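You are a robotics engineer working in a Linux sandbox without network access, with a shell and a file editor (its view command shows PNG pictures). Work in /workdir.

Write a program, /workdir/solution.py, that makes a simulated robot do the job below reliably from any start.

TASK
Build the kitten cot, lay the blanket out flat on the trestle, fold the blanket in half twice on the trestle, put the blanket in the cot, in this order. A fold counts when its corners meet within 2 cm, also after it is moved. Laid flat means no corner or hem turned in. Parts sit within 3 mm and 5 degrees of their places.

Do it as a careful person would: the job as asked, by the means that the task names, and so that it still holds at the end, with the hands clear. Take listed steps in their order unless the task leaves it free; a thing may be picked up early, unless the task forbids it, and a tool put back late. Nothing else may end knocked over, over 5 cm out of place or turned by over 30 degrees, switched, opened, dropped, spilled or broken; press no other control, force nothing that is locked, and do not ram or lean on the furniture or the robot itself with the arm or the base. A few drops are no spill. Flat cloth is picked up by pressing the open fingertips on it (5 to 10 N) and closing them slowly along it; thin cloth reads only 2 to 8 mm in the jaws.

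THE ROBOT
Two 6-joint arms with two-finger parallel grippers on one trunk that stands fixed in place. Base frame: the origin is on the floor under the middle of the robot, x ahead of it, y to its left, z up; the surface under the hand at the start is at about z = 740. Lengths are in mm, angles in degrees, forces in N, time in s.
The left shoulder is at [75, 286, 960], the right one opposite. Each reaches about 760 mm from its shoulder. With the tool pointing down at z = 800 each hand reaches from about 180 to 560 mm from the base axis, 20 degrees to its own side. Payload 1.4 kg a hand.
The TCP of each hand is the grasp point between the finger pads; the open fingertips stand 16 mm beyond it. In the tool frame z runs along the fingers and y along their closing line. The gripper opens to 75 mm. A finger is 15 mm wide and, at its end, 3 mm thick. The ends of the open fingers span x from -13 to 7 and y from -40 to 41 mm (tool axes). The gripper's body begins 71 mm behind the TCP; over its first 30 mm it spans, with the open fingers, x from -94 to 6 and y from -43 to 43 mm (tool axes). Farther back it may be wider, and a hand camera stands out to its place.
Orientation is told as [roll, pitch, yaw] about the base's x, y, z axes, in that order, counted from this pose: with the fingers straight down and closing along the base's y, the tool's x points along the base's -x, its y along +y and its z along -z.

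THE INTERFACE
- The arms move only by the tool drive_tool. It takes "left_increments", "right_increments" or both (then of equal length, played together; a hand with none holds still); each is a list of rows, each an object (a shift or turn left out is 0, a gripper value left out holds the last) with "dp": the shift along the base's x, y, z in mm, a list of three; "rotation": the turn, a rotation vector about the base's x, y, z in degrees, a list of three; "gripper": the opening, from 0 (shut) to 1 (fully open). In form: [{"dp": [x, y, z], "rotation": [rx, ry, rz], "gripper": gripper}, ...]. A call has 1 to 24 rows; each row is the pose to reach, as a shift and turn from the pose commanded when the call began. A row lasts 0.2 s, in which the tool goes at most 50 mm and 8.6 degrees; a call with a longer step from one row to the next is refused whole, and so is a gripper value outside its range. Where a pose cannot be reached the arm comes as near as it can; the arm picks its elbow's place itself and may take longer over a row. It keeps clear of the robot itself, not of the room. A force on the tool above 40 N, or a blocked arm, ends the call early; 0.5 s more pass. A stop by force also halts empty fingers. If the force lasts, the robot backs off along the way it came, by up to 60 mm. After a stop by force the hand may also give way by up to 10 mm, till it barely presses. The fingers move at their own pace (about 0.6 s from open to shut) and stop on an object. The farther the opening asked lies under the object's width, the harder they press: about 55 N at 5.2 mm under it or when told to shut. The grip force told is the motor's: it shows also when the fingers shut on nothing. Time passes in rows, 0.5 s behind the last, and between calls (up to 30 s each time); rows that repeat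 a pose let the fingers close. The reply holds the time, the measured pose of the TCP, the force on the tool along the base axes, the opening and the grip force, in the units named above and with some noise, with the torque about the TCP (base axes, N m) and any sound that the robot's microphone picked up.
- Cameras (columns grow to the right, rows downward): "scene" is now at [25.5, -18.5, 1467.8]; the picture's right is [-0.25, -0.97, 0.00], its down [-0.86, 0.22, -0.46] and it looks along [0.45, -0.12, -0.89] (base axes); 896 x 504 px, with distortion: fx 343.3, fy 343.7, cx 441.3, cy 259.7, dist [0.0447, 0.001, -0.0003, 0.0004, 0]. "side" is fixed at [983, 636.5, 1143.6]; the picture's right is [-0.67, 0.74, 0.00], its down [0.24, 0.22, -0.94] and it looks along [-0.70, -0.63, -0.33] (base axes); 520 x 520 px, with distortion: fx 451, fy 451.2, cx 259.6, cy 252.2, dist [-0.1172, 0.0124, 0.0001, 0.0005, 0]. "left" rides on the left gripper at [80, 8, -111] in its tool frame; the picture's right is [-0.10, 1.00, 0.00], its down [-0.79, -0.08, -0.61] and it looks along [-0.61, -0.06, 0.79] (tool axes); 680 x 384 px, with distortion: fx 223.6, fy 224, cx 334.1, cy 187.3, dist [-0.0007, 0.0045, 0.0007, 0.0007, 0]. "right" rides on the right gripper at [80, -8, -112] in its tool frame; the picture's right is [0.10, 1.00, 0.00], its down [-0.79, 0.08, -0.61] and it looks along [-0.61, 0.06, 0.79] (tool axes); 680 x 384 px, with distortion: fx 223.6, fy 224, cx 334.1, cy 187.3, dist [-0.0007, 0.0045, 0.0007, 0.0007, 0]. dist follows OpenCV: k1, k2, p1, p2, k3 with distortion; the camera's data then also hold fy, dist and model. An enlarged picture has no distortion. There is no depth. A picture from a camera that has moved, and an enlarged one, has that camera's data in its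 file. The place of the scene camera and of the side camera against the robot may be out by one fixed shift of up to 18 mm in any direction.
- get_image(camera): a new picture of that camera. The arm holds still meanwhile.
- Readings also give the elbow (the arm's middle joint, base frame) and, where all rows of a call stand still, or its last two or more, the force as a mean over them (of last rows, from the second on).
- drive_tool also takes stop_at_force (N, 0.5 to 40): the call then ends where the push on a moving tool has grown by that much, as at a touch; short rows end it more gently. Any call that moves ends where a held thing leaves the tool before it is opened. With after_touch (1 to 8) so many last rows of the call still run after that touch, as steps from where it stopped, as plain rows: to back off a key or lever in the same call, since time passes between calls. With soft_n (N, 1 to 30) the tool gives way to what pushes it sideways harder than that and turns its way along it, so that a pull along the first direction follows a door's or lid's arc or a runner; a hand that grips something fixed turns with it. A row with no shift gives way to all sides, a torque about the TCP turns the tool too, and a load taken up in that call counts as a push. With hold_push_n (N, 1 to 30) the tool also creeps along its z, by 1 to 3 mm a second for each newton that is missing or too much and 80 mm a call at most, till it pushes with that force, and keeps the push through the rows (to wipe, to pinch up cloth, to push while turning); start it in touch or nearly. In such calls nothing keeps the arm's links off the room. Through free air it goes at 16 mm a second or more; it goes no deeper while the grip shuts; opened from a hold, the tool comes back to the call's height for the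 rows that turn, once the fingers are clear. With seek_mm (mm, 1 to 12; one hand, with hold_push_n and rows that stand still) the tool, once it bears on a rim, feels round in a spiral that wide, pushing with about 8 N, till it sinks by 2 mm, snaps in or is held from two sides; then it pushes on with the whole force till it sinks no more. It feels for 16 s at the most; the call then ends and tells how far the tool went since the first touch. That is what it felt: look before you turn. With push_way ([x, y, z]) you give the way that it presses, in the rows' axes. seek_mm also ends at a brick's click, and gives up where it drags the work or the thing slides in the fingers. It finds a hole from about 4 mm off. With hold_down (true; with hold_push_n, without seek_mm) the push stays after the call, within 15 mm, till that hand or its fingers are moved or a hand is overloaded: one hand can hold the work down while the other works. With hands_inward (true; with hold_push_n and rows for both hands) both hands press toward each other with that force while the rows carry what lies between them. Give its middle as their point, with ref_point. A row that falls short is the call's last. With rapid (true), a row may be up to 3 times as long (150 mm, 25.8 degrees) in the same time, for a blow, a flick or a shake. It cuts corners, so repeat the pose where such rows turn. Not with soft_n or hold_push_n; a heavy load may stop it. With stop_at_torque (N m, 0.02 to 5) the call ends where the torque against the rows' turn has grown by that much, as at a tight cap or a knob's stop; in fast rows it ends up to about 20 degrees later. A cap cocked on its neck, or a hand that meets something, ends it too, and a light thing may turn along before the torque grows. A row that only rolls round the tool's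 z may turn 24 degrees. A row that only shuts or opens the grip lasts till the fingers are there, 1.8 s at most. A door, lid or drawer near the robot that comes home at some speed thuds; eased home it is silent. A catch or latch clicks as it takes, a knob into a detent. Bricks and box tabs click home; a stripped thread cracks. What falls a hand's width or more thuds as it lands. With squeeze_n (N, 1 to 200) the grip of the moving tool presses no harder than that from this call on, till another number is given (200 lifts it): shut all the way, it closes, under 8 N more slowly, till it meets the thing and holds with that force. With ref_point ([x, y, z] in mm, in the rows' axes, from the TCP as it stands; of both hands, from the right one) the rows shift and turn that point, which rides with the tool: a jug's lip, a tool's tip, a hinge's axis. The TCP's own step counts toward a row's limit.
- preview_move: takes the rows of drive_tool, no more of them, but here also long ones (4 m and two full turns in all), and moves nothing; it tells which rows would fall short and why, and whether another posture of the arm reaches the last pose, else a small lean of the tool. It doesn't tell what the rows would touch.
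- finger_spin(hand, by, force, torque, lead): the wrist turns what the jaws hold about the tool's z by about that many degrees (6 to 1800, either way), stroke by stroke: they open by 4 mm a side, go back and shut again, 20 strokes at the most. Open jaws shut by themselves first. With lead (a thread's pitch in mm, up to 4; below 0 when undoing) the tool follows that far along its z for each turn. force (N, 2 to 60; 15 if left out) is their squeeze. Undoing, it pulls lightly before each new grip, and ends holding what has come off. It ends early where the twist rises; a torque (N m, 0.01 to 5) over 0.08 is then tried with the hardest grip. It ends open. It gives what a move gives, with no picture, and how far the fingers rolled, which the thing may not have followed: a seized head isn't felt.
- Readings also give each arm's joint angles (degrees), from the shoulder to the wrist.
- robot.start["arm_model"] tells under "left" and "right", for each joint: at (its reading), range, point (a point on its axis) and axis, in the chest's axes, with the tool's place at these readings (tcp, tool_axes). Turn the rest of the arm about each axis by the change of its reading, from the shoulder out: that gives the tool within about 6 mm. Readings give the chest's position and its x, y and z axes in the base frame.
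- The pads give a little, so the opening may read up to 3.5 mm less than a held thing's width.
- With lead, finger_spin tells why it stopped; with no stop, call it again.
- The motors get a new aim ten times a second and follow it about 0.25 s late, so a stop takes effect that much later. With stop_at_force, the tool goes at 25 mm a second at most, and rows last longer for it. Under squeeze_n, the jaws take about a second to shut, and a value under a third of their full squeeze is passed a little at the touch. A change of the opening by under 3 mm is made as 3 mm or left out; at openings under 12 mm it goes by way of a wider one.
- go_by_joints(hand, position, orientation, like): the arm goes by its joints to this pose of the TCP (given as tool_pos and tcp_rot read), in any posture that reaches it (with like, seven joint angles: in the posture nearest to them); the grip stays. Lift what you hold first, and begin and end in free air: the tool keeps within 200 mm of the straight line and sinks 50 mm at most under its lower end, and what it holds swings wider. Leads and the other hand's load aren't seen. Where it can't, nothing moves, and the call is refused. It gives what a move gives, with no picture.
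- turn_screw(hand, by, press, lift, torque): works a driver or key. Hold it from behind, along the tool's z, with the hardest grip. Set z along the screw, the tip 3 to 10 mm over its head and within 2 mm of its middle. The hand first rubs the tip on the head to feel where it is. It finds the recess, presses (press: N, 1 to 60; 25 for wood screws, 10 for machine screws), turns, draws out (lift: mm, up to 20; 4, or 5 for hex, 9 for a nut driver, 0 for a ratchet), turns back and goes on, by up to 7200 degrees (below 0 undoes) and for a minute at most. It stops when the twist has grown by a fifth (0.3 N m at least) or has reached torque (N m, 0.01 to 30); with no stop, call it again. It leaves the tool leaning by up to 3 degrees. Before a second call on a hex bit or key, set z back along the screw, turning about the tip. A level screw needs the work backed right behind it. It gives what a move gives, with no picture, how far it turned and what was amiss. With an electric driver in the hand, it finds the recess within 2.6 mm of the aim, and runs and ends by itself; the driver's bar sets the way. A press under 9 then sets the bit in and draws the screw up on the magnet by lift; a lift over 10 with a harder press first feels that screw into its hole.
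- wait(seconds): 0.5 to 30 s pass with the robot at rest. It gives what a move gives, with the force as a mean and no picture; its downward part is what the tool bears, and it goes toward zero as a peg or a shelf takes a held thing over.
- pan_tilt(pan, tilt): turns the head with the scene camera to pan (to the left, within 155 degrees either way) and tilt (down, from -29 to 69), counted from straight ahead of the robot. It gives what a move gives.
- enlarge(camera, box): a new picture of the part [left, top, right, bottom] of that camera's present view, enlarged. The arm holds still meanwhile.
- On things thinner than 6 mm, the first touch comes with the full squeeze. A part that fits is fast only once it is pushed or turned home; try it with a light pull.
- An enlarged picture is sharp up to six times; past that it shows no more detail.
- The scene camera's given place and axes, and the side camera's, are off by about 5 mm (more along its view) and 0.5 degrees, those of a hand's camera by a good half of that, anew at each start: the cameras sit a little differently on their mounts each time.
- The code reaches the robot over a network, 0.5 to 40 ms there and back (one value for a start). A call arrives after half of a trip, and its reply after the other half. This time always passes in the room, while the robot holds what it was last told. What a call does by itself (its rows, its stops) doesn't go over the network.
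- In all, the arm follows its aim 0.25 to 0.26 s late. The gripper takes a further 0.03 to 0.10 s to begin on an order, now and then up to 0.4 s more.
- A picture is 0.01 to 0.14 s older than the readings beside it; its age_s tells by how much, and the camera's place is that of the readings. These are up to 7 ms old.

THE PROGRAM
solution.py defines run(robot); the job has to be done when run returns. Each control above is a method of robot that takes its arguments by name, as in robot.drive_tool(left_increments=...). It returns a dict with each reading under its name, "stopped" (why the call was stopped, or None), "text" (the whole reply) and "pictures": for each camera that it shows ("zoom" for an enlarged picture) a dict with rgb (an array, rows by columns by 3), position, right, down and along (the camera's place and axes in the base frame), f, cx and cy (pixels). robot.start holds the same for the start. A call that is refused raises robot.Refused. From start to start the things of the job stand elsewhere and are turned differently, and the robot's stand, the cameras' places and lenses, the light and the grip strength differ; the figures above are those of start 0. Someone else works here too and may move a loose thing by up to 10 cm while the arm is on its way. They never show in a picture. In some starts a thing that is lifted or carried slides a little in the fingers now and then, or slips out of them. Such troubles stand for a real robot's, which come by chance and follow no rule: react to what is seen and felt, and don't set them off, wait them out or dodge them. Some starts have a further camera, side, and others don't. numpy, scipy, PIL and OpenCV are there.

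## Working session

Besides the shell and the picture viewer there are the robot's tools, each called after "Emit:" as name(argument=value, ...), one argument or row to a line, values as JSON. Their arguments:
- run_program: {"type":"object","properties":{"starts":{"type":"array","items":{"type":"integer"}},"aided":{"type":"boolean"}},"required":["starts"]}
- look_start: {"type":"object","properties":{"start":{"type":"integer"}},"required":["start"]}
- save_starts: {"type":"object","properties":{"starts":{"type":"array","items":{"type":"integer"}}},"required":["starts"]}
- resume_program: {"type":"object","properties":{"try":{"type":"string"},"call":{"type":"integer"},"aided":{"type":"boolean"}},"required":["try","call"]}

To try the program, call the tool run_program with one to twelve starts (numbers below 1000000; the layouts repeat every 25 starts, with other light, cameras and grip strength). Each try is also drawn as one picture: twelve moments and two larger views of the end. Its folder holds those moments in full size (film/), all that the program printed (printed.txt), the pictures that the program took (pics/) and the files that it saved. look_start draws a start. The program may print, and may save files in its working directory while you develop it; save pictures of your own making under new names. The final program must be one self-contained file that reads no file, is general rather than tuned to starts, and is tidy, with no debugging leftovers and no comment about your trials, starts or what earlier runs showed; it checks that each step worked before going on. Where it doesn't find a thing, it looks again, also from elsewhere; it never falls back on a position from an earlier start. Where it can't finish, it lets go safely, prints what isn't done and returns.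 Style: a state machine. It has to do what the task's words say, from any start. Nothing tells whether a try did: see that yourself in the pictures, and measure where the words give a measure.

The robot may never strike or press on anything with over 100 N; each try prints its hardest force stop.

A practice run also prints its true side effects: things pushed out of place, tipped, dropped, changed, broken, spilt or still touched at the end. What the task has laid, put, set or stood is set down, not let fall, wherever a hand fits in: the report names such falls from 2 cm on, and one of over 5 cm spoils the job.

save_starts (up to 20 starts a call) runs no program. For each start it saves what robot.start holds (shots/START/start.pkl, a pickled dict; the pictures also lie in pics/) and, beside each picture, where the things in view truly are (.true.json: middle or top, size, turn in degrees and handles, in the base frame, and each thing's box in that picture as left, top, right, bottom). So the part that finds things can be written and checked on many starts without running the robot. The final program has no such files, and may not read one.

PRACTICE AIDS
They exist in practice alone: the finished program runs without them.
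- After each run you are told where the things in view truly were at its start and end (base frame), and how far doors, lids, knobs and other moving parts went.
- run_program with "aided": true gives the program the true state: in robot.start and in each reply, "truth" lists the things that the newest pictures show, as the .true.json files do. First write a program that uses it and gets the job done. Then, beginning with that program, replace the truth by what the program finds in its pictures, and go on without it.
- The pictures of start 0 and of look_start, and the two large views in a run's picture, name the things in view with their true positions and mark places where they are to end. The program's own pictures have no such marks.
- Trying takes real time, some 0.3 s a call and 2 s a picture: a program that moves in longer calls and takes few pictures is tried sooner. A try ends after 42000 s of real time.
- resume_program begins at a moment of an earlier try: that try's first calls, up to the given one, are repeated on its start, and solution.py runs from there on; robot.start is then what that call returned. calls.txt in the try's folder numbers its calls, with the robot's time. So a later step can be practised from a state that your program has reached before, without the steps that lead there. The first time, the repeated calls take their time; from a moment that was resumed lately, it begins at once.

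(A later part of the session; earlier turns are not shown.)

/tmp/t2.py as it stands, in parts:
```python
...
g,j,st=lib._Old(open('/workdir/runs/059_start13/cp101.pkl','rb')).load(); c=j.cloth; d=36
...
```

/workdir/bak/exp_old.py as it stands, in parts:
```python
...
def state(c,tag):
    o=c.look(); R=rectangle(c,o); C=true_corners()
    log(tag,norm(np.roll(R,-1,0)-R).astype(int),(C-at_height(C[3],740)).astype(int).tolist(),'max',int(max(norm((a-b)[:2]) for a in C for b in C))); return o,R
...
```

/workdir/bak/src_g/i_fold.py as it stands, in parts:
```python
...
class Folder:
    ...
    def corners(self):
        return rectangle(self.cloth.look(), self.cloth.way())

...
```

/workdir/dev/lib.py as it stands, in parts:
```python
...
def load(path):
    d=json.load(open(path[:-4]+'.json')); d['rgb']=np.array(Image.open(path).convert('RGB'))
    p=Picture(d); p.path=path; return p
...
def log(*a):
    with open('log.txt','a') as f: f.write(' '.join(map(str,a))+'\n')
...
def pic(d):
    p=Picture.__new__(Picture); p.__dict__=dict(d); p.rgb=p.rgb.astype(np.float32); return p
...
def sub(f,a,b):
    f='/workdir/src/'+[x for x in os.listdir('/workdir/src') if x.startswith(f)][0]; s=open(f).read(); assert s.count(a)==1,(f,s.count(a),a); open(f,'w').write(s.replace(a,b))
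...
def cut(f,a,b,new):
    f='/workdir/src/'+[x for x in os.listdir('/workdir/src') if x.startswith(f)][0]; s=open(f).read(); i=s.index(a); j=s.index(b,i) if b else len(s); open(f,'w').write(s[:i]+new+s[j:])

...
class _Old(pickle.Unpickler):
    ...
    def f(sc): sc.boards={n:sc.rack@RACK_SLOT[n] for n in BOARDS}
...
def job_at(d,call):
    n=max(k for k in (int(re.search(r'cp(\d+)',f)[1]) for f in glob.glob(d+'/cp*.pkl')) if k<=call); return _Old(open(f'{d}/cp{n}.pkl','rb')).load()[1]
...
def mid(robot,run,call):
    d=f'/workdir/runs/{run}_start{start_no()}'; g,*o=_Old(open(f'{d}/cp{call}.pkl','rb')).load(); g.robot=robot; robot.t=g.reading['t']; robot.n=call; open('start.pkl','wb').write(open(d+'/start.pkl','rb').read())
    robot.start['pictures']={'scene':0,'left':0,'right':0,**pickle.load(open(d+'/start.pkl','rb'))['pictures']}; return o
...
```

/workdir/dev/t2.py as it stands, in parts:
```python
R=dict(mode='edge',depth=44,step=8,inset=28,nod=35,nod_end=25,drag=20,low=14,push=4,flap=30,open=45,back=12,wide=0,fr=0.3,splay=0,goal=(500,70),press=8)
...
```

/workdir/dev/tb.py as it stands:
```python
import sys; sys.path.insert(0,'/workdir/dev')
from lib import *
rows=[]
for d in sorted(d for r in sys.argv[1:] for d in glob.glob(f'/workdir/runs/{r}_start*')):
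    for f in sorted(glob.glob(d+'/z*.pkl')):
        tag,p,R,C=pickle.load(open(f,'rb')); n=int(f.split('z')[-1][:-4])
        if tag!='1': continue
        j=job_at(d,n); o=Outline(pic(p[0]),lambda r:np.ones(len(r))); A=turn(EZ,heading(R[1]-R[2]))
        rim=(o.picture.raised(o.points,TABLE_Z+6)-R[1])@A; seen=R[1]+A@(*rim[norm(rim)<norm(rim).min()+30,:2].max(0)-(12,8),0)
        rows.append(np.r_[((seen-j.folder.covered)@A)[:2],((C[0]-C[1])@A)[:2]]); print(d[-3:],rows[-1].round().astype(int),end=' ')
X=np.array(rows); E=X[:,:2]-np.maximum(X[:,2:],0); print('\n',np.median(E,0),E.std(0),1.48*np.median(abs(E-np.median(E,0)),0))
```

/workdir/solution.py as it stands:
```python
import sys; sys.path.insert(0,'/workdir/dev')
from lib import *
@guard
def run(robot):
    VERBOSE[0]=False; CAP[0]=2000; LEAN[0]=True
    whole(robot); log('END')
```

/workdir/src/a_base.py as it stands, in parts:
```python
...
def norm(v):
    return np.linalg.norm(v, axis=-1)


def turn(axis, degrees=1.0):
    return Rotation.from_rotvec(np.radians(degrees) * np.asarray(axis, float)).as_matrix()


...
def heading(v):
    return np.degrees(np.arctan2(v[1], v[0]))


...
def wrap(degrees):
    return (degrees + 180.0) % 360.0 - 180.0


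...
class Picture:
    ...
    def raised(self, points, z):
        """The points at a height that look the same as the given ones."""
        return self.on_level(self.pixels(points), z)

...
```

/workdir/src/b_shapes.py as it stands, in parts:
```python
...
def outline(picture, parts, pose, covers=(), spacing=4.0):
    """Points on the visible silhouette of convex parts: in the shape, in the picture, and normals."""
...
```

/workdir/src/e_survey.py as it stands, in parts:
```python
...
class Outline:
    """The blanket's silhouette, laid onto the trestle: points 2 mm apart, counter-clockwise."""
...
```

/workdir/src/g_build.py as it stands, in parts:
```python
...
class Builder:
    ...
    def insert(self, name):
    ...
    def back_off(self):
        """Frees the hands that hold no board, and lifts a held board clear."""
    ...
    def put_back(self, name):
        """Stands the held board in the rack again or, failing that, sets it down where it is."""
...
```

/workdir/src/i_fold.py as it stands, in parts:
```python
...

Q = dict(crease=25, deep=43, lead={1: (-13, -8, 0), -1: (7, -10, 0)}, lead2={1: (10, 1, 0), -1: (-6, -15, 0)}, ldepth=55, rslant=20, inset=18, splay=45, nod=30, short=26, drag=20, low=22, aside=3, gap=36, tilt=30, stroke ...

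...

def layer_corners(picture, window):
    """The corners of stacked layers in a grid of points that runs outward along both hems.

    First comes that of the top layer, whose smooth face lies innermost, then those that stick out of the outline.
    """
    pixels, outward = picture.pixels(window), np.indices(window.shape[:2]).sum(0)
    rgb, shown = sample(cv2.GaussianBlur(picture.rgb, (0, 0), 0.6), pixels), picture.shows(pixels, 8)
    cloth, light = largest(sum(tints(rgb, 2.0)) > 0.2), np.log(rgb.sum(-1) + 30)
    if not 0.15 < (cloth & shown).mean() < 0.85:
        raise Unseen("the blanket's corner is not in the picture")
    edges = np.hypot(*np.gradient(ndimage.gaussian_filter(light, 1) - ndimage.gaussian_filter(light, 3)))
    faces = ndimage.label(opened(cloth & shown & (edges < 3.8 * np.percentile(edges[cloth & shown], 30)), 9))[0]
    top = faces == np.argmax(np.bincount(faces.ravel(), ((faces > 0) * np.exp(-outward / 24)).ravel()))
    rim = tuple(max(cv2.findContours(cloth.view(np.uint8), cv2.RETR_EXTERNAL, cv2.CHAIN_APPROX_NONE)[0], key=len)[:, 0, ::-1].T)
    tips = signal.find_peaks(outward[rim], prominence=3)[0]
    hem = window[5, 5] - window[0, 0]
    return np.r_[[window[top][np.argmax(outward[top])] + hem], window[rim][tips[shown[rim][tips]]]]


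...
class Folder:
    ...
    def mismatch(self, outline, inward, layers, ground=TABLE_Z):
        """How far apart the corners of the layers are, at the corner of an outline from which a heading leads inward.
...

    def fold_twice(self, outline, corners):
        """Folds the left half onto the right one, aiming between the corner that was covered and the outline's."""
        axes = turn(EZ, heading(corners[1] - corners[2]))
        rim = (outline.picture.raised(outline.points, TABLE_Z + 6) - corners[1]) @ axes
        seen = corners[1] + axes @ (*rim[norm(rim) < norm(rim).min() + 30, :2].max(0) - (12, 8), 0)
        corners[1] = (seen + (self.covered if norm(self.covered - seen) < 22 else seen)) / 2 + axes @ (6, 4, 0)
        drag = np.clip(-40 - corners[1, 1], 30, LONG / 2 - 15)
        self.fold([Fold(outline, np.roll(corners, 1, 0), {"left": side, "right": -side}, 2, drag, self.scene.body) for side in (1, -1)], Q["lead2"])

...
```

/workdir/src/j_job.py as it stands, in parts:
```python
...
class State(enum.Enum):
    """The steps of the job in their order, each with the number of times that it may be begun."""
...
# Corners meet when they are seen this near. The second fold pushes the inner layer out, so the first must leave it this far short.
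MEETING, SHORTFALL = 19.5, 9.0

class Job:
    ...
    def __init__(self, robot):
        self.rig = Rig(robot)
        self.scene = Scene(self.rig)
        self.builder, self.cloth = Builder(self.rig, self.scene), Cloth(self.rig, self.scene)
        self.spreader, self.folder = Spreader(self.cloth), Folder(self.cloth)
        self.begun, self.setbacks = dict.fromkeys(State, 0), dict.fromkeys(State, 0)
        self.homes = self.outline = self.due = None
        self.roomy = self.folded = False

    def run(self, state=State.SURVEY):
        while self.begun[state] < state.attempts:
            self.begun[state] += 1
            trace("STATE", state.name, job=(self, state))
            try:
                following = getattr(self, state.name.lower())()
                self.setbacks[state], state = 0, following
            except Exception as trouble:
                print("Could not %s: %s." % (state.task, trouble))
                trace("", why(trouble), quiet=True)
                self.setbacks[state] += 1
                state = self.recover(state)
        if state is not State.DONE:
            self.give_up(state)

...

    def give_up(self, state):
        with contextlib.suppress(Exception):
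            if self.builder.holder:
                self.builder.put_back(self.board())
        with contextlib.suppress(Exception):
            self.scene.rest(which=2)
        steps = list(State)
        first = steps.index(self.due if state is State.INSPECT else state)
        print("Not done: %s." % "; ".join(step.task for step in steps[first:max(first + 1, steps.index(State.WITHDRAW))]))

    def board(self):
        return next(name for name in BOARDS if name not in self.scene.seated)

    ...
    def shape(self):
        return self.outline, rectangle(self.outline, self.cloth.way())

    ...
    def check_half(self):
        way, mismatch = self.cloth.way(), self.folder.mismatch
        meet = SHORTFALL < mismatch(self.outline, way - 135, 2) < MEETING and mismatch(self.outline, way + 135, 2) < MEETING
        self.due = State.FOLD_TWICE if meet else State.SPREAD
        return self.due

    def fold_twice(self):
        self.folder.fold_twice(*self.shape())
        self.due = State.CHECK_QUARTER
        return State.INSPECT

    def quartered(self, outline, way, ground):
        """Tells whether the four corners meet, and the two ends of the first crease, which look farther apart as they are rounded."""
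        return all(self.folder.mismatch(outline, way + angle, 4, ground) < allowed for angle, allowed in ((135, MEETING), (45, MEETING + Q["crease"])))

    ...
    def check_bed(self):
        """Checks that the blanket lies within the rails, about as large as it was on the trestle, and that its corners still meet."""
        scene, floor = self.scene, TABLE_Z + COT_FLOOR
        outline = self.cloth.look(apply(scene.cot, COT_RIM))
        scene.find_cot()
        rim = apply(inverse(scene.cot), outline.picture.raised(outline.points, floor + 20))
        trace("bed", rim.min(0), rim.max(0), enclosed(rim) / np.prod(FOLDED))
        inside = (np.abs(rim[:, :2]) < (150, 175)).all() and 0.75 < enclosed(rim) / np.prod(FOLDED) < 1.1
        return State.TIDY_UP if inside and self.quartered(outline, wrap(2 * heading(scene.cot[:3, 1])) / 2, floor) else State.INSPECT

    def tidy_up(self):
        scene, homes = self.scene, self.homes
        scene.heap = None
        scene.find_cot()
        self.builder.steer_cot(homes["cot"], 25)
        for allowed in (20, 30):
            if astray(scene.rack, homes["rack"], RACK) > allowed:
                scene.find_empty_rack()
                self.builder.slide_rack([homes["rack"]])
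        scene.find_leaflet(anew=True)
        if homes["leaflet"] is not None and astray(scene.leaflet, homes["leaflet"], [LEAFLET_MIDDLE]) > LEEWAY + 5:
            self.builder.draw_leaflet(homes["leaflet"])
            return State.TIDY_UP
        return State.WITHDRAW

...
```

```bash
cd /workdir && sed -i 's/j=job_at(d,n); o=/j=job_at(d,n)\n        if j.folder.covered is None or j.due.name!="CHECK_HALF": continue\n        o=/' dev/tb.py && python3 dev/tb.py 128 131
```

```text
Traceback (most recent call last):
  File "/workdir/dev/tb.py", line 8, in <module>
    j=job_at(d,n)
  File "/workdir/dev/lib.py", line 292, in job_at
    n=max(k for k in (int(re.search(r'cp(\d+)',f)[1]) for f in glob.glob(d+'/cp*.pkl')) if k<=call); return _Old(open(f'{d}/cp{n}.pkl','rb')).load()[1]
ValueError: max() iterable argument is empty
```

```bash
cd /workdir && grep -n "^def checkpoint" -A4 dev/lib.py | cut -c1-200; ls runs/131_start301/{cp,z}*.pkl | xargs -n1 basename | tr '\n' ' '; python3 dev/tb.py 131
```

```text
218:def checkpoint(g,*objs):
219-    r=g.robot; g.robot=None; rd=g.reading; g.reading={a:b for a,b in rd.items() if a!='pictures'}
220-    pickle.dump((g,)+objs,open(f'cp{r.n}.pkl','wb')); g.robot=r; log('checkpoint',r.n)
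221-def restore(robot,path):
222-    o=pickle.load(open(path,'rb')); o[0].robot=robot; robot.start['pictures']={'scene':0,'left':0,'right':0,**pickle.load(open(os.path.dirname(path)+'/start.pkl','rb'))['pictures']}; return o
cp107.pkl cp111.pkl cp128.pkl cp139.pkl cp178.pkl cp182.pkl cp196.pkl cp197.pkl cp272.pkl cp274.pkl cp289.pkl cp291.pkl cp307.pkl cp309.pkl cp355.pkl cp357.pkl cp373.pkl cp375.pkl cp380.pkl cp398.pkl cp400.pkl cp406.pkl cp411.pkl cp413.pkl cp423.pkl cp425.pkl cp44.pkl cp446.pkl cp452.pkl cp477.pkl cp61.pkl cp71.pkl z0375.pkl z0400.pkl z0446.pkl z0477.pkl 300 [-1  8  6  4] 300 [-1  2  5  3] 300 [-1  5 10  3] 301 [-5 -4  3  2] 302 [ 3  2 11  2] 302 [-2  7  3  0] 302 [0 6 5 3] 302 [-1  3  5  3] 305 [2 9 9 7] 305 [ 1 -1  7  1] 305 [ 3 11 10  1] 305 [-2 25  1 30] 305 [-4 -8  2 -3] 305 [-7 -8  3 -2] 305 [16 26  9 21] 305 [13 26  9 26] 307 [ 1 16  2 10] 307 [3 2 9 5] 307 [-6  1 -1  2] 307 [1 0 9 0] 307 [-9 -7 -2  3] 307 [-2  3  5  5] 307 [ 4 11  2  8] 307 [ 0  7 -2  3] 310 [ 10   0  14 -12] 310 [ 7 11 14  9] 310 [ 5 30 11 30] 310 [-1  1  8  0] 310 [ 3 -1 12 -1] 310 [1 6 3 3] 311 [-1  8  5  6] 311 [-3  6  0 10] 311 [ 1 10  1  3] 311 [-8 -7  3 -2] 311 [1 4 7 1] 313 [-2 -7  6 -1] 313 [-10  -9   0 -11] 313 [0 9 9 4] 313 [-3 -3  2  2] 317 [-2  0  5  6] 317 [-1 -3  7 -6] 317 [ 0  3  7 -2] 317 [-1  0 13 -2] 318 [ 3  0 11  2] 318 [-2  0  6  1] 318 [-1  2  5  3] 323 [-4 -1  5  0] 323 [-2  4  9  2] 323 [-3  2  5  6] 323 [-4 -2  4  3] 323 [-2 -5 10 -2] 323 [ 1  3  5 -2] 324 [ 3  1 11 -5] 324 [-4  7 -2  9] 
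 [-6.9 -0.5] [3.8 4.3] [2.3 4.5]
```

```bash
cd /workdir && cat > dev/rg.py <<'EOF'
import sys; sys.path.insert(0,'/workdir/dev')
from lib import *
rows=[]
for d in sorted(d for r in sys.argv[1:] for d in glob.glob(f'/workdir/runs/{r}_start*')):
    t=open(d+'/log.txt').read(); Zs={int(f.split('z')[-1][:-4]):f for f in glob.glob(d+'/z*.pkl')}
    for m in re.finditer(r"\[(\d+) t[^\n]*STATE FOLD_TWICE(.*?)\[(\d+) t[^\n]*STATE CHECK_QUARTER",t,re.S):
        a,b=int(m[1]),int(m[3]); s=re.search(r"fold \{'left': (-?1).*?array\((\[.*?\]).*?array\((\[.*?\])",m[2]); end=np.array(eval(s[2] if s[1]=='1' else s[3])); h='left' if s[1]=='1' else 'right'
        _,p1,R1,C1=pickle.load(open(Zs[max(k for k in Zs if k<=a)],'rb')); tag,p,R,C=pickle.load(open(Zs[b],'rb')); j=job_at(d,a)
        T=[np.array(eval(x),float) for x in re.findall(r'blanket \S+ TRUE (\[\[.*?\]\])',m[2])]; ids=[np.argmin(norm(T[-1]-c)) for c in C]; aim=T[-2][ids]; tug=T[0][ids]
        o=Outline(pic(p1[0]),lambda r:np.ones(len(r))); A1=turn(EZ,heading(R1[1]-R1[2])); A=turn(EZ,heading(R[1]+R[0]-R[2]-R[3]))
        rim=(o.picture.raised(o.points,TABLE_Z+6)-R1[1])@A1; seen=R1[1]+A1@(*rim[norm(rim)<norm(rim).min()+30,:2].max(0)-(12,8),0); ov=(seen-j.folder.covered)@A1
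        rim=(o.picture.raised(o.points,TABLE_Z+6)-R1[2])@A1*(-1,1,1); st=rim[norm(rim)<norm(rim).min()+30,:2].max(0)
        if norm(ov)>20: continue
        fl=float(re.search(rf'flap {h} (\S+)',m[2])[1]); fo=float(re.search(rf'flap {OTHER[h]} (\S+)',m[2])[1]); F=re.findall(r'follow \[(.*?)\] (\S+)',m[2])[-2]; dr=norm(np.array(F[0].split(),float)); ea=norm(np.array(re.search(r'eased \[(.*?)\]',m[2])[1].split(),float))
        Av,Bv=(C1[3]-C1[2])@A1,(C1[0]-C1[1])@A1; mid=((C[2]+C[3]-C[0]-C[1])/2)@A; sp=(C[3]-C[2])@A
        rows.append(dict(mx=mid[0],my=mid[1],sx=sp[0],sy=sp[1],c3x=((C[3]-C[1])@A)[0],side=int(s[1]),ovx=ov[0],ovy=ov[1],stx=st[0],sty=st[1],flap=fl,flapo=fo,drag=dr,ang=float(F[1]),eased=ea,Ax=Av[0],Ay=Av[1],Az=C1[3,2]-740,Bx=Bv[0],By=Bv[1],Bz=C1[0,2]-740,ex=end[0],ey=end[1],way=heading(A1[:,0]),L=norm(R1[1]-R1[2]),late=((C[1]-aim[1])@A)[0],latey=((C[1]-aim[1])@A)[1],tugx=((tug[3]-tug[2])@A1)[0],tugy=((tug[3]-tug[2])@A1)[1],tugz=(tug[3]-tug[2])[2],hz=(aim[3]-aim[2])[2],h2=aim[2,2],h3=aim[3,2],z2=C[2,2]-740,z3=C[3,2]-740,start=int(d.split('start')[1])))
K=list(rows[0]); X=np.array([[r[k] for k in K] for r in rows],float); Cc=np.corrcoef(X.T); print(len(X))
for i,k in enumerate(K): print(f'{k:6s}{X[:,i].mean():7.1f}{X[:,i].std():6.1f}',' '.join(f'{c:5.2f}' for c in Cc[i,:5]))
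pickle.dump((K,X),open('/tmp/rg.pkl','wb'))
EOF
python3 dev/rg.py 131 2>&1 | grep -v Warn
```

```text
Traceback (most recent call last):
  File "/workdir/dev/rg.py", line 14, in <module>
    fl=float(re.search(rf'flap {h} (\S+)',m[2])[1]); fo=float(re.search(rf'flap {OTHER[h]} (\S+)',m[2])[1]); F=re.findall(r'follow \[(.*?)\] (\S+)',m[2])[-2]; dr=norm(np.array(F[0].split(),float)); ea=norm(np.array(re.search(r'eased \[(.*?)\]',m[2])[1].split(),float))
             ~~~~~~~~~~~~~~~~~~~~~~~~~~~~~~~~~~^^^
TypeError: 'NoneType' object is not subscriptable
```

```bash
cd /workdir && sed -i "s/if norm(ov)>20: continue/if norm(ov)>20 or 'flap' not in m[2]: print('skip',d,a,ov); continue/" dev/rg.py && python3 dev/rg.py 131 2>&1 | grep -v Warn
```

```text
  c /= stddev[:, None]
  c /= stddev[None, :]
skip /workdir/runs/131_start302 259 [ 3.2  2.3 -0. ]
skip /workdir/runs/131_start305 487 [-1.8 24.5 -0. ]
skip /workdir/runs/131_start310 520 [ 5.5 29.6 -0. ]
34
mx        2.8   7.5  1.00 -0.40  0.24 -0.09  0.89
my       -2.7   5.1 -0.40  1.00 -0.25 -0.21 -0.48
sx       14.5   9.4  0.24 -0.25  1.00 -0.21  0.64
sy        6.3   8.8 -0.09 -0.21 -0.21  1.00 -0.15
c3x      11.5   9.8  0.89 -0.48  0.64 -0.15  1.00
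side      1.0   0.0   nan   nan   nan   nan   nan
ovx      -1.9   3.0 -0.11 -0.25 -0.09  0.58 -0.04
ovy       1.6   5.4  0.13 -0.28  0.13  0.58  0.19
stx      -0.1   1.1  0.27 -0.15 -0.16  0.03  0.17
sty      -0.4   1.0 -0.00 -0.13 -0.04 -0.09 -0.02
flap     27.6   1.9 -0.21  0.13 -0.14  0.34 -0.20
flapo    28.3   2.0 -0.15  0.26  0.14 -0.09 -0.08
drag    228.2  15.7 -0.33  0.05  0.15  0.43 -0.20
ang       0.1   2.1 -0.08 -0.16 -0.21  0.41 -0.14
eased    20.9   6.4  0.02  0.14  0.06  0.20  0.06
Ax       13.2   3.5 -0.32 -0.07 -0.50  0.44 -0.41
Ay       -5.1   4.9 -0.04 -0.28 -0.33  0.72 -0.13
Az       11.2   3.7  0.14 -0.23 -0.00  0.24  0.08
Bx        4.6   3.6 -0.13 -0.29 -0.12 -0.04 -0.03
By        2.0   4.1  0.39 -0.32  0.19  0.33  0.37
Bz       12.2   4.5 -0.27  0.48  0.16 -0.05 -0.15
ex      508.3  17.0 -0.25  0.21 -0.24 -0.27 -0.32
ey     -280.6  21.3  0.06  0.12  0.04 -0.63  0.06
way     -89.8   3.0 -0.03  0.09 -0.18 -0.25 -0.12
L       527.2   4.5 -0.20 -0.14  0.01  0.45 -0.11
late     11.8   4.5 -0.28  0.08  0.23 -0.33 -0.12
latey    -0.2   3.8  0.50 -0.38  0.04  0.06  0.44
tugx      3.0   4.0  0.14 -0.28 -0.56  0.49 -0.14
tugy      4.4   4.0  0.28 -0.33 -0.38  0.47  0.08
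tugz     10.9   6.4  0.36 -0.17  0.47  0.01  0.50
hz       11.4   6.1  0.43 -0.29  0.42  0.09  0.53
h2      981.7   6.3 -0.21  0.23 -0.23 -0.41 -0.32
h3      993.1   4.7  0.27 -0.07  0.24 -0.42  0.26
z2       28.0   5.0 -0.29  0.16  0.40  0.01 -0.03
z3       15.7   8.1 -0.76  0.29 -0.28 -0.14 -0.69
start   311.9   7.4  0.18 -0.11  0.14 -0.45  0.21
```

```bash
cd /workdir && python3 - <<'EOF'
import sys; sys.path.insert(0,'dev')
from lib import sub,cut
sub('i','lead2={1: (10, 1, 0)','lead2={1: (8, 0, 0)')
sub('i','''def layer_corners(picture, window):''','''def outer_corner(outline, corners):
    """The far right corner of the half-folded blanket, whichever layer sticks out there."""
    axes = turn(EZ, heading(corners[1] - corners[2]))
    rim = (outline.picture.raised(outline.points, TABLE_Z + 6) - corners[1]) @ axes
    return corners[1] + axes @ (*rim[norm(rim) < norm(rim).min() + 30, :2].max(0) - (12, 8), 0)


def layer_corners(picture, window):''')
cut('i','    def fold_twice(self','        drag = np.clip(-40','''    def fold_twice(self, outline, corners, overhang):
        """Folds the left half onto the right one, aiming between its two corners, of which one may overhang the other."""
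        corners[1] = outer_corner(outline, corners) - overhang / 2 + turn(EZ, self.cloth.way()) @ (4, -6, 0)
''')
sub('j','''        meet = SHORTFALL < mismatch(self.outline, way - 135, 2) < MEETING and mismatch(self.outline, way + 135, 2) < MEETING
''','''        self.overhang = outer_corner(*self.shape()) - self.folder.covered
        meet = (norm(self.overhang) < MEETING - 4 and SHORTFALL < mismatch(self.outline, way - 135, 2) < MEETING
                and mismatch(self.outline, way + 135, 2) < MEETING)
''')
sub('j','self.folder.fold_twice(*self.shape())','self.folder.fold_twice(*self.shape(), self.overhang)')
sub('j','self.homes = self.outline = self.due = None','self.homes = self.outline = self.overhang = self.due = None')
sub('j','MEETING, SHORTFALL = 19.5, 9.0','MEETING, SHORTFALL = 19.0, 8.0\n# A step is given up after so many setbacks in a row.\nPATIENCE = 10')
sub('j','while self.begun[state] < state.attempts:','while self.begun[state] < state.attempts and self.setbacks[state] < PATIENCE:')
sub('j','''    def give_up(self, state):
        with contextlib.suppress(Exception):
            if self.builder.holder:
                self.builder.put_back(self.board())
''','''    def give_up(self, state):
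        """Puts back what it holds or has slid aside, takes the hands clear and tells what isn't done."""
        with contextlib.suppress(Exception):
            if self.builder.holder:
                self.builder.put_back(self.board())
            elif self.scene.seated:
                self.tidy_up()
        with contextlib.suppress(Exception):
            self.builder.back_off()
''')
sub('j','''        return State.TIDY_UP if inside and self.quartered(outline, wrap(2 * heading(scene.cot[:3, 1])) / 2, floor) else State.INSPECT
''','''        if not inside or not self.quartered(outline, wrap(2 * heading(scene.cot[:3, 1])) / 2, floor):
            return State.INSPECT
        scene.heap = None
        return State.TIDY_UP
''')
sub('j','''        scene, homes = self.scene, self.homes
        scene.heap = None
''','''        scene, homes = self.scene, self.homes
''')
EOF
sed -n '/def fold_twice/,/def draw_near/p' src/i_fold.py; sed -n 143,219p src/g_build.py; sed -n '/def lift_clear/,$p' src/g_build.py; cat dev/make.py
```

```text
    def fold_twice(self, outline, corners, overhang):
        """Folds the left half onto the right one, aiming between its two corners, of which one may overhang the other."""
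        corners[1] = outer_corner(outline, corners) - overhang / 2 + turn(EZ, self.cloth.way()) @ (4, -6, 0)
        drag = np.clip(-40 - corners[1, 1], 30, LONG / 2 - 15)
        self.fold([Fold(outline, np.roll(corners, 1, 0), {"left": side, "right": -side}, 2, drag, self.scene.body) for side in (1, -1)], Q["lead2"])

    def draw_near(self, transfer):
    def free_for_cot(self, poses, margin):
        """Which poses have the cot on the trestle and clear of the other things."""
        scene = self.scene
        around = scene.boxes("cot", "table", *scene.seated)
        rim = np.concatenate([COT_RIM] + [apply(SEATS[name], part[::2]) for name in scene.seated for part in BOARDS[name]])
        brink = np.clip(astray(poses, scene.cot) / 4, 12, 36)[..., None, None]
        return (scene.on_table(apply(poses, FEET), brink).all(-1)
                & (around.distance(apply(poses, rim)).min(-1) > min(around.distance(apply(scene.cot, rim)).min(), margin)))

    def steer_cot(self, goal, tolerance):
        """Slides the cot to a pose in as many pulls as it takes; a pull turns it by about a degree in 5 mm at most."""
        def way_left(cot):
            far, turned = norm(cot[:2, 3] - goal[:2, 3]), 5 * abs(wrap(heading(cot[:3, 0]) - heading(goal[:3, 0])))
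            return max(far, turned) + 0.3 * min(far, turned)

        for pulls in range(7):
            trace("astray", astray(self.scene.cot, goal))
            if astray(self.scene.cot, goal) < tolerance + 3 * pulls:
                return
            self.drag_cot(lambda cot: way_left(cot) / 20, 8000, min(1.3 * way_left(self.scene.cot), 260))
        raise Trouble("the cot does not go where it is to be")

    def drag_cot(self, cost_of, count, longest=100):
        """Slides the cot by a rail to the pose of least cost that one pull can bring it to."""
        rig, scene = self.rig, self.scene
        holds, slides = drags(self.rng, count, longest)
        fits = self.free_for_cot(scene.cot @ slides[:, 1:], 8).all(1) & (scene.body.distance(apply(scene.cot, holds)) > 85)
        if self.spared is not None:
            fits &= norm(holds - self.spared) > 150
        holds, slides, best = holds[fits], slides[fits], (np.inf, None, None)
        costs = np.array([cost_of(end) for end in scene.cot @ slides[:, -1]])
        for i, hand in itertools.product(np.argsort(costs)[:600], set(HANDS) - {self.holder}):
            if costs[i] >= best[0]:
                break
            grasps = frame(turn(EZ, 90), holds[i]) @ plate_grasps([0], [0], range(-60, 61, 10))
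            poses = scene.cot @ slides[i][:, None] @ grasps
            digging = poses[0, :, :3, 2] @ unit(poses[-1, 0, :3, 3] - poses[0, 0, :3, 3])
            strains = (strain(rig, hand, poses[0], scene.boxes("blanket"), margin=0)
                       + strain(rig, hand, np.r_[poses, poses @ STAND_OFF], scene.boxes("cot", "blanket", *scene.seated)).max(0)
                       + (1 + grasps[:, 2, 2]) + 20 * np.maximum(digging, 0) ** 2)
            if costs[i] + 0.3 * strains.min() < best[0]:
                best = costs[i] + 0.3 * strains.min(), hand, poses[:, np.argmin(strains)]
        cost, hand, poses = best
        if not np.isfinite(cost):
            raise Trouble("the cot can't be brought within reach")
        goal = poses[-1] @ inverse(poses[0]) @ scene.cot
        trace("drag", hand, cost, poses[0, :3, 3], poses[0, :3, 2], "to", goal[:3, 3], heading(goal[:3, 0]))
        scene.make_way(hand, poses)
        self.approach(hand, poses[0])
        before = scene.cot
        scene.find_cot()
        if apart(before, scene.cot)[0] < 5 and self.take(hand, poses[0], ON_RAIL):
            try:
                rig.move({hand: poses[1:]}, pace=0.25)
                rig.settle([hand], 4, 2)
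            finally:
                scene.expect_cot(poses[np.argmin(norm(tip(poses) - tip(rig.pose(hand))))] @ inverse(poses[0]) @ scene.cot)
            self.release(hand)
        scene.find_cot()

    def slide_rack(self, goals):
        """Slides the empty rack, by a pair of its ribs, to the first of some poses that is within reach."""
        rig, scene = self.rig, self.scene
        for goal, hand in itertools.product(goals, HANDS):
            poses = np.array([scene.rack, goal])[:, None] @ RIB_GRASPS
            strains = strain(rig, hand, np.r_[poses, poses @ STAND_OFF], scene.boxes("rack", "blanket", *BOARDS), 50).max(0) + RIB_GRASPS[:, 2, 2]
            if strains.min() < 2:
                trace("slide rack", hand, goal[:3, 3], heading(goal[:3, 0]))
                scene.make_way(hand, poses[:, np.argmin(strains)])
                self.approach(hand, poses[0, np.argmin(strains)], ON_RIBS + 22)
                if self.take(hand, poses[0, np.argmin(strains)], ON_RIBS):
                    rig.move({hand: poses[1, np.argmin(strains)]}, pace=0.4)
                    scene.rack = goal
                    self.release(hand)
                return scene.find_empty_rack()
        raise Trouble("the rack is out of reach")

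    def lift_clear(self):
        """Eases off and lifts the held board higher than the posts."""
        rig, hand = self.rig, self.holder
        rig.move({hand: rig.pose(hand)}, {hand: 0}, bias=unbiased([hand]))
        for _ in range(3):
            lack = TABLE_Z + POST_TOP + 35 - apply(rig.pose(hand), rig.load[hand][:, :3])[:, 2].min()
            if lack > 0:
                rig.move({hand: shift((lack + 8) * EZ) @ rig.goal[hand]}, pace=0.3)

    def back_off(self):
        """Frees the hands that hold no board, and lifts a held board clear."""
        if self.holder and self.rig.gap(self.holder) < 4:
            self.holder = None
        for hand in sorted(HANDS, key=lambda hand: hand == self.holder):
            with contextlib.suppress(Trouble):
                if hand == self.holder:
                    self.lift_clear()
                elif self.rig.gap(hand) < JAWS + 5:
                    self.release(hand)

    def put_back(self, name):
        """Stands the held board in the rack again or, failing that, sets it down where it is."""
        rig, hand = self.rig, self.holder
        poses = self.scene.rack @ RACK_SLOT[name] @ frame(about(2, np.array([0, np.pi]))) @ self.grip
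        with contextlib.suppress(Trouble):
            for pose in poses[rig.solve(hand, poses)[1] > 3][:1]:
                self.scene.make_way(hand, [pose])
                rig.travel({hand: shift(50 * EZ) @ pose}, self.scene.boxes())
                rig.settle([hand])
        with contextlib.suppress(Trouble):
            lowest = apply(rig.goal[hand], rig.load[hand][:, :3])[:, 2].min()
            rig.move({hand: shift((TABLE_Z + 8 - lowest) * EZ) @ rig.goal[hand]}, stop_at_force=15)
        self.release(hand)
"""concatenates src into one file, without trace lines and with the dev dicts inlined"""
import glob,re,sys,ast
s=''.join(open(f).read() for f in sorted(glob.glob('/workdir/src/*.py')))
D={}
for n in 'PQ':
    m=re.search(rf'^{n} = (dict\(.*\))\n',s,re.M)
    if m: D[n]=eval(m[1]); s=s.replace(m[0],'')
s=re.sub(r'\b([PQ])\["(\w+)"\]',lambda m:repr(D[m[1]][m[2]]),s)
s=re.sub(r'^ +trace\(.*\n','',s,flags=re.M)
s=re.sub(r'\n{4,}','\n\n\n',s)
ast.parse(s); assert 'trace' not in s
open(sys.argv[1] if sys.argv[1:] else '/workdir/solution.py','w').write(s); print(s.count('\n'),'lines')
```

```bash
cd /workdir && python3 dev/make.py /tmp/final.py && cat > dev/lint.py <<'EOF'
import ast,sys,re,builtins,collections
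s=open(sys.argv[1]).read(); T=ast.parse(s)
loads=collections.Counter(n.id for n in ast.walk(T) if isinstance(n,ast.Name) and isinstance(n.ctx,ast.Load))
attrs=collections.Counter(n.attr for n in ast.walk(T) if isinstance(n,ast.Attribute) and isinstance(n.ctx,ast.Load))
top=set()
for n in T.body:
    names=[n.name] if isinstance(n,(ast.FunctionDef,ast.ClassDef)) else [(a.asname or a.name).split('.')[0] for a in n.names] if isinstance(n,(ast.Import,ast.ImportFrom)) else [x.id for t in getattr(n,'targets',[]) for x in ast.walk(t) if isinstance(x,ast.Name)]
    for k in names:
        if k in top: print('twice',k)
        top.add(k)
        if not loads[k]: print('unused global',k)
for c in ast.walk(T):
    if isinstance(c,ast.ClassDef):
        for f in c.body:
            if isinstance(f,ast.FunctionDef) and not attrs[f.name] and not f.name.startswith('__') and f.name.upper() not in s: print('unused method',c.name,f.name)
for a in {n.attr for n in ast.walk(T) if isinstance(n,ast.Attribute) and isinstance(n.ctx,ast.Store)}:
    if not attrs[a]: print('unused attr',a)
fs=[f for n in T.body for f in ([n] if isinstance(n,ast.FunctionDef) else n.body if isinstance(n,ast.ClassDef) else []) if isinstance(f,ast.FunctionDef)]
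for f in fs:
    st={n.id for n in ast.walk(f) if isinstance(n,ast.Name) and isinstance(n.ctx,ast.Store)}|{n.arg for n in ast.walk(f) if isinstance(n,ast.arg)}|{n.name for n in ast.walk(f) if isinstance(n,(ast.FunctionDef,ast.ExceptHandler)) and n is not f and n.name}
    ld={n.id for n in ast.walk(f) if isinstance(n,ast.Name) and isinstance(n.ctx,ast.Load)}
    if st-ld-{'_','self'}: print('unused local',f.name,st-ld-{'_','self'})
    if ld-st-top-set(dir(builtins)): print('UNDEFINED',f.name,ld-st-top-set(dir(builtins)))
    if f.end_lineno-f.lineno>45: print('long',f.name,f.end_lineno-f.lineno)
L=s.split('\n'); print('lines >120',sum(len(l)>120 for l in L),'>140',sum(len(l)>140 for l in L),'max',max(map(len,L)))
for i,l in enumerate(L):
    if re.search(r'\b(trial|starts?|runs?|layout|debug|truth|open\(|pickle|TODO|earlier)\b',l) and re.search(r'#|"""',l): print(i+1,l[:150])
print(re.findall(r'^import.*|^from.*',s,re.M)); print([l.strip()[:80] for l in L if 'print(' in l])
EOF
python3 dev/lint.py /tmp/final.py; head -20 /tmp/final.py
```

```text
2846 lines
unused method Boxes solids
unused local find_leaflet {'support'}
unused local find_rack {'score'}
unused local drag_cot {'goal'}
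unused local pass_on {'cost'}
unused local lay_in {'rig'}
lines >120 126 >140 12 max 170
2233         """Gives up a hold for the free corner from which a long hem runs to the other hand; names the hand that does so.
2319     """The corners of stacked layers in a grid of points that runs outward along both hems.
['import contextlib', 'import enum', 'import itertools', 'import cv2', 'import numpy as np', 'from scipy import ndimage, optimize, signal', 'from scipy.spatial.transform import Rotation']
['print("Could not %s: %s." % (state.task, trouble))', 'print("Not done: %s." % "; ".join(step.task for step in steps[first:max(first + ']
"""Builds the kitten cot, spreads the blanket, folds it twice and lays it in the cot."""
import contextlib
import enum
import itertools

import cv2
import numpy as np
from scipy import ndimage, optimize, signal
from scipy.spatial.transform import Rotation

HANDS = ("left", "right")
SIDE = {"left": 1.0, "right": -1.0}
OTHER = {"left": "right", "right": "left"}
EX, EY, EZ = np.eye(3)
TABLE_Z = 740.0


# ---------------------------------------------------------------- geometry

def unit(v):
```

```bash
cd /workdir && df -h . | tail -1 && cp -r src bak/src_x && rm -rf runs/131_*/pics && df -h . | tail -1 && python3 dev/make.py /tmp/final.py && python3 dev/lint.py /tmp/final.py; cat dev/make.py; du -sh runs | tail -1
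```

```text
/dev/vda        252G   24G   59G  29% /
/dev/vda        252G   22G   60G  27% /
2846 lines
unused method Boxes solids
unused local find_leaflet {'support'}
unused local find_rack {'score'}
unused local drag_cot {'goal'}
unused local pass_on {'cost'}
unused local lay_in {'rig'}
lines >120 126 >140 12 max 170
2233         """Gives up a hold for the free corner from which a long hem runs to the other hand; names the hand that does so.
2319     """The corners of stacked layers in a grid of points that runs outward along both hems.
['import contextlib', 'import enum', 'import itertools', 'import cv2', 'import numpy as np', 'from scipy import ndimage, optimize, signal', 'from scipy.spatial.transform import Rotation']
['print("Could not %s: %s." % (state.task, trouble))', 'print("Not done: %s." % "; ".join(step.task for step in steps[first:max(first + ']
"""concatenates src into one file, without trace lines and with the dev dicts inlined"""
import glob,re,sys,ast
s=''.join(open(f).read() for f in sorted(glob.glob('/workdir/src/*.py')))
D={}
for n in 'PQ':
    m=re.search(rf'^{n} = (dict\(.*\))\n',s,re.M)
    if m: D[n]=eval(m[1]); s=s.replace(m[0],'')
s=re.sub(r'\b([PQ])\["(\w+)"\]',lambda m:repr(D[m[1]][m[2]]),s)
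s=re.sub(r'^ +trace\(.*\n','',s,flags=re.M)
s=re.sub(r'\n{4,}','\n\n\n',s)
ast.parse(s); assert 'trace' not in s
open(sys.argv[1] if sys.argv[1:] else '/workdir/solution.py','w').write(s); print(s.count('\n'),'lines')
20G	runs
```

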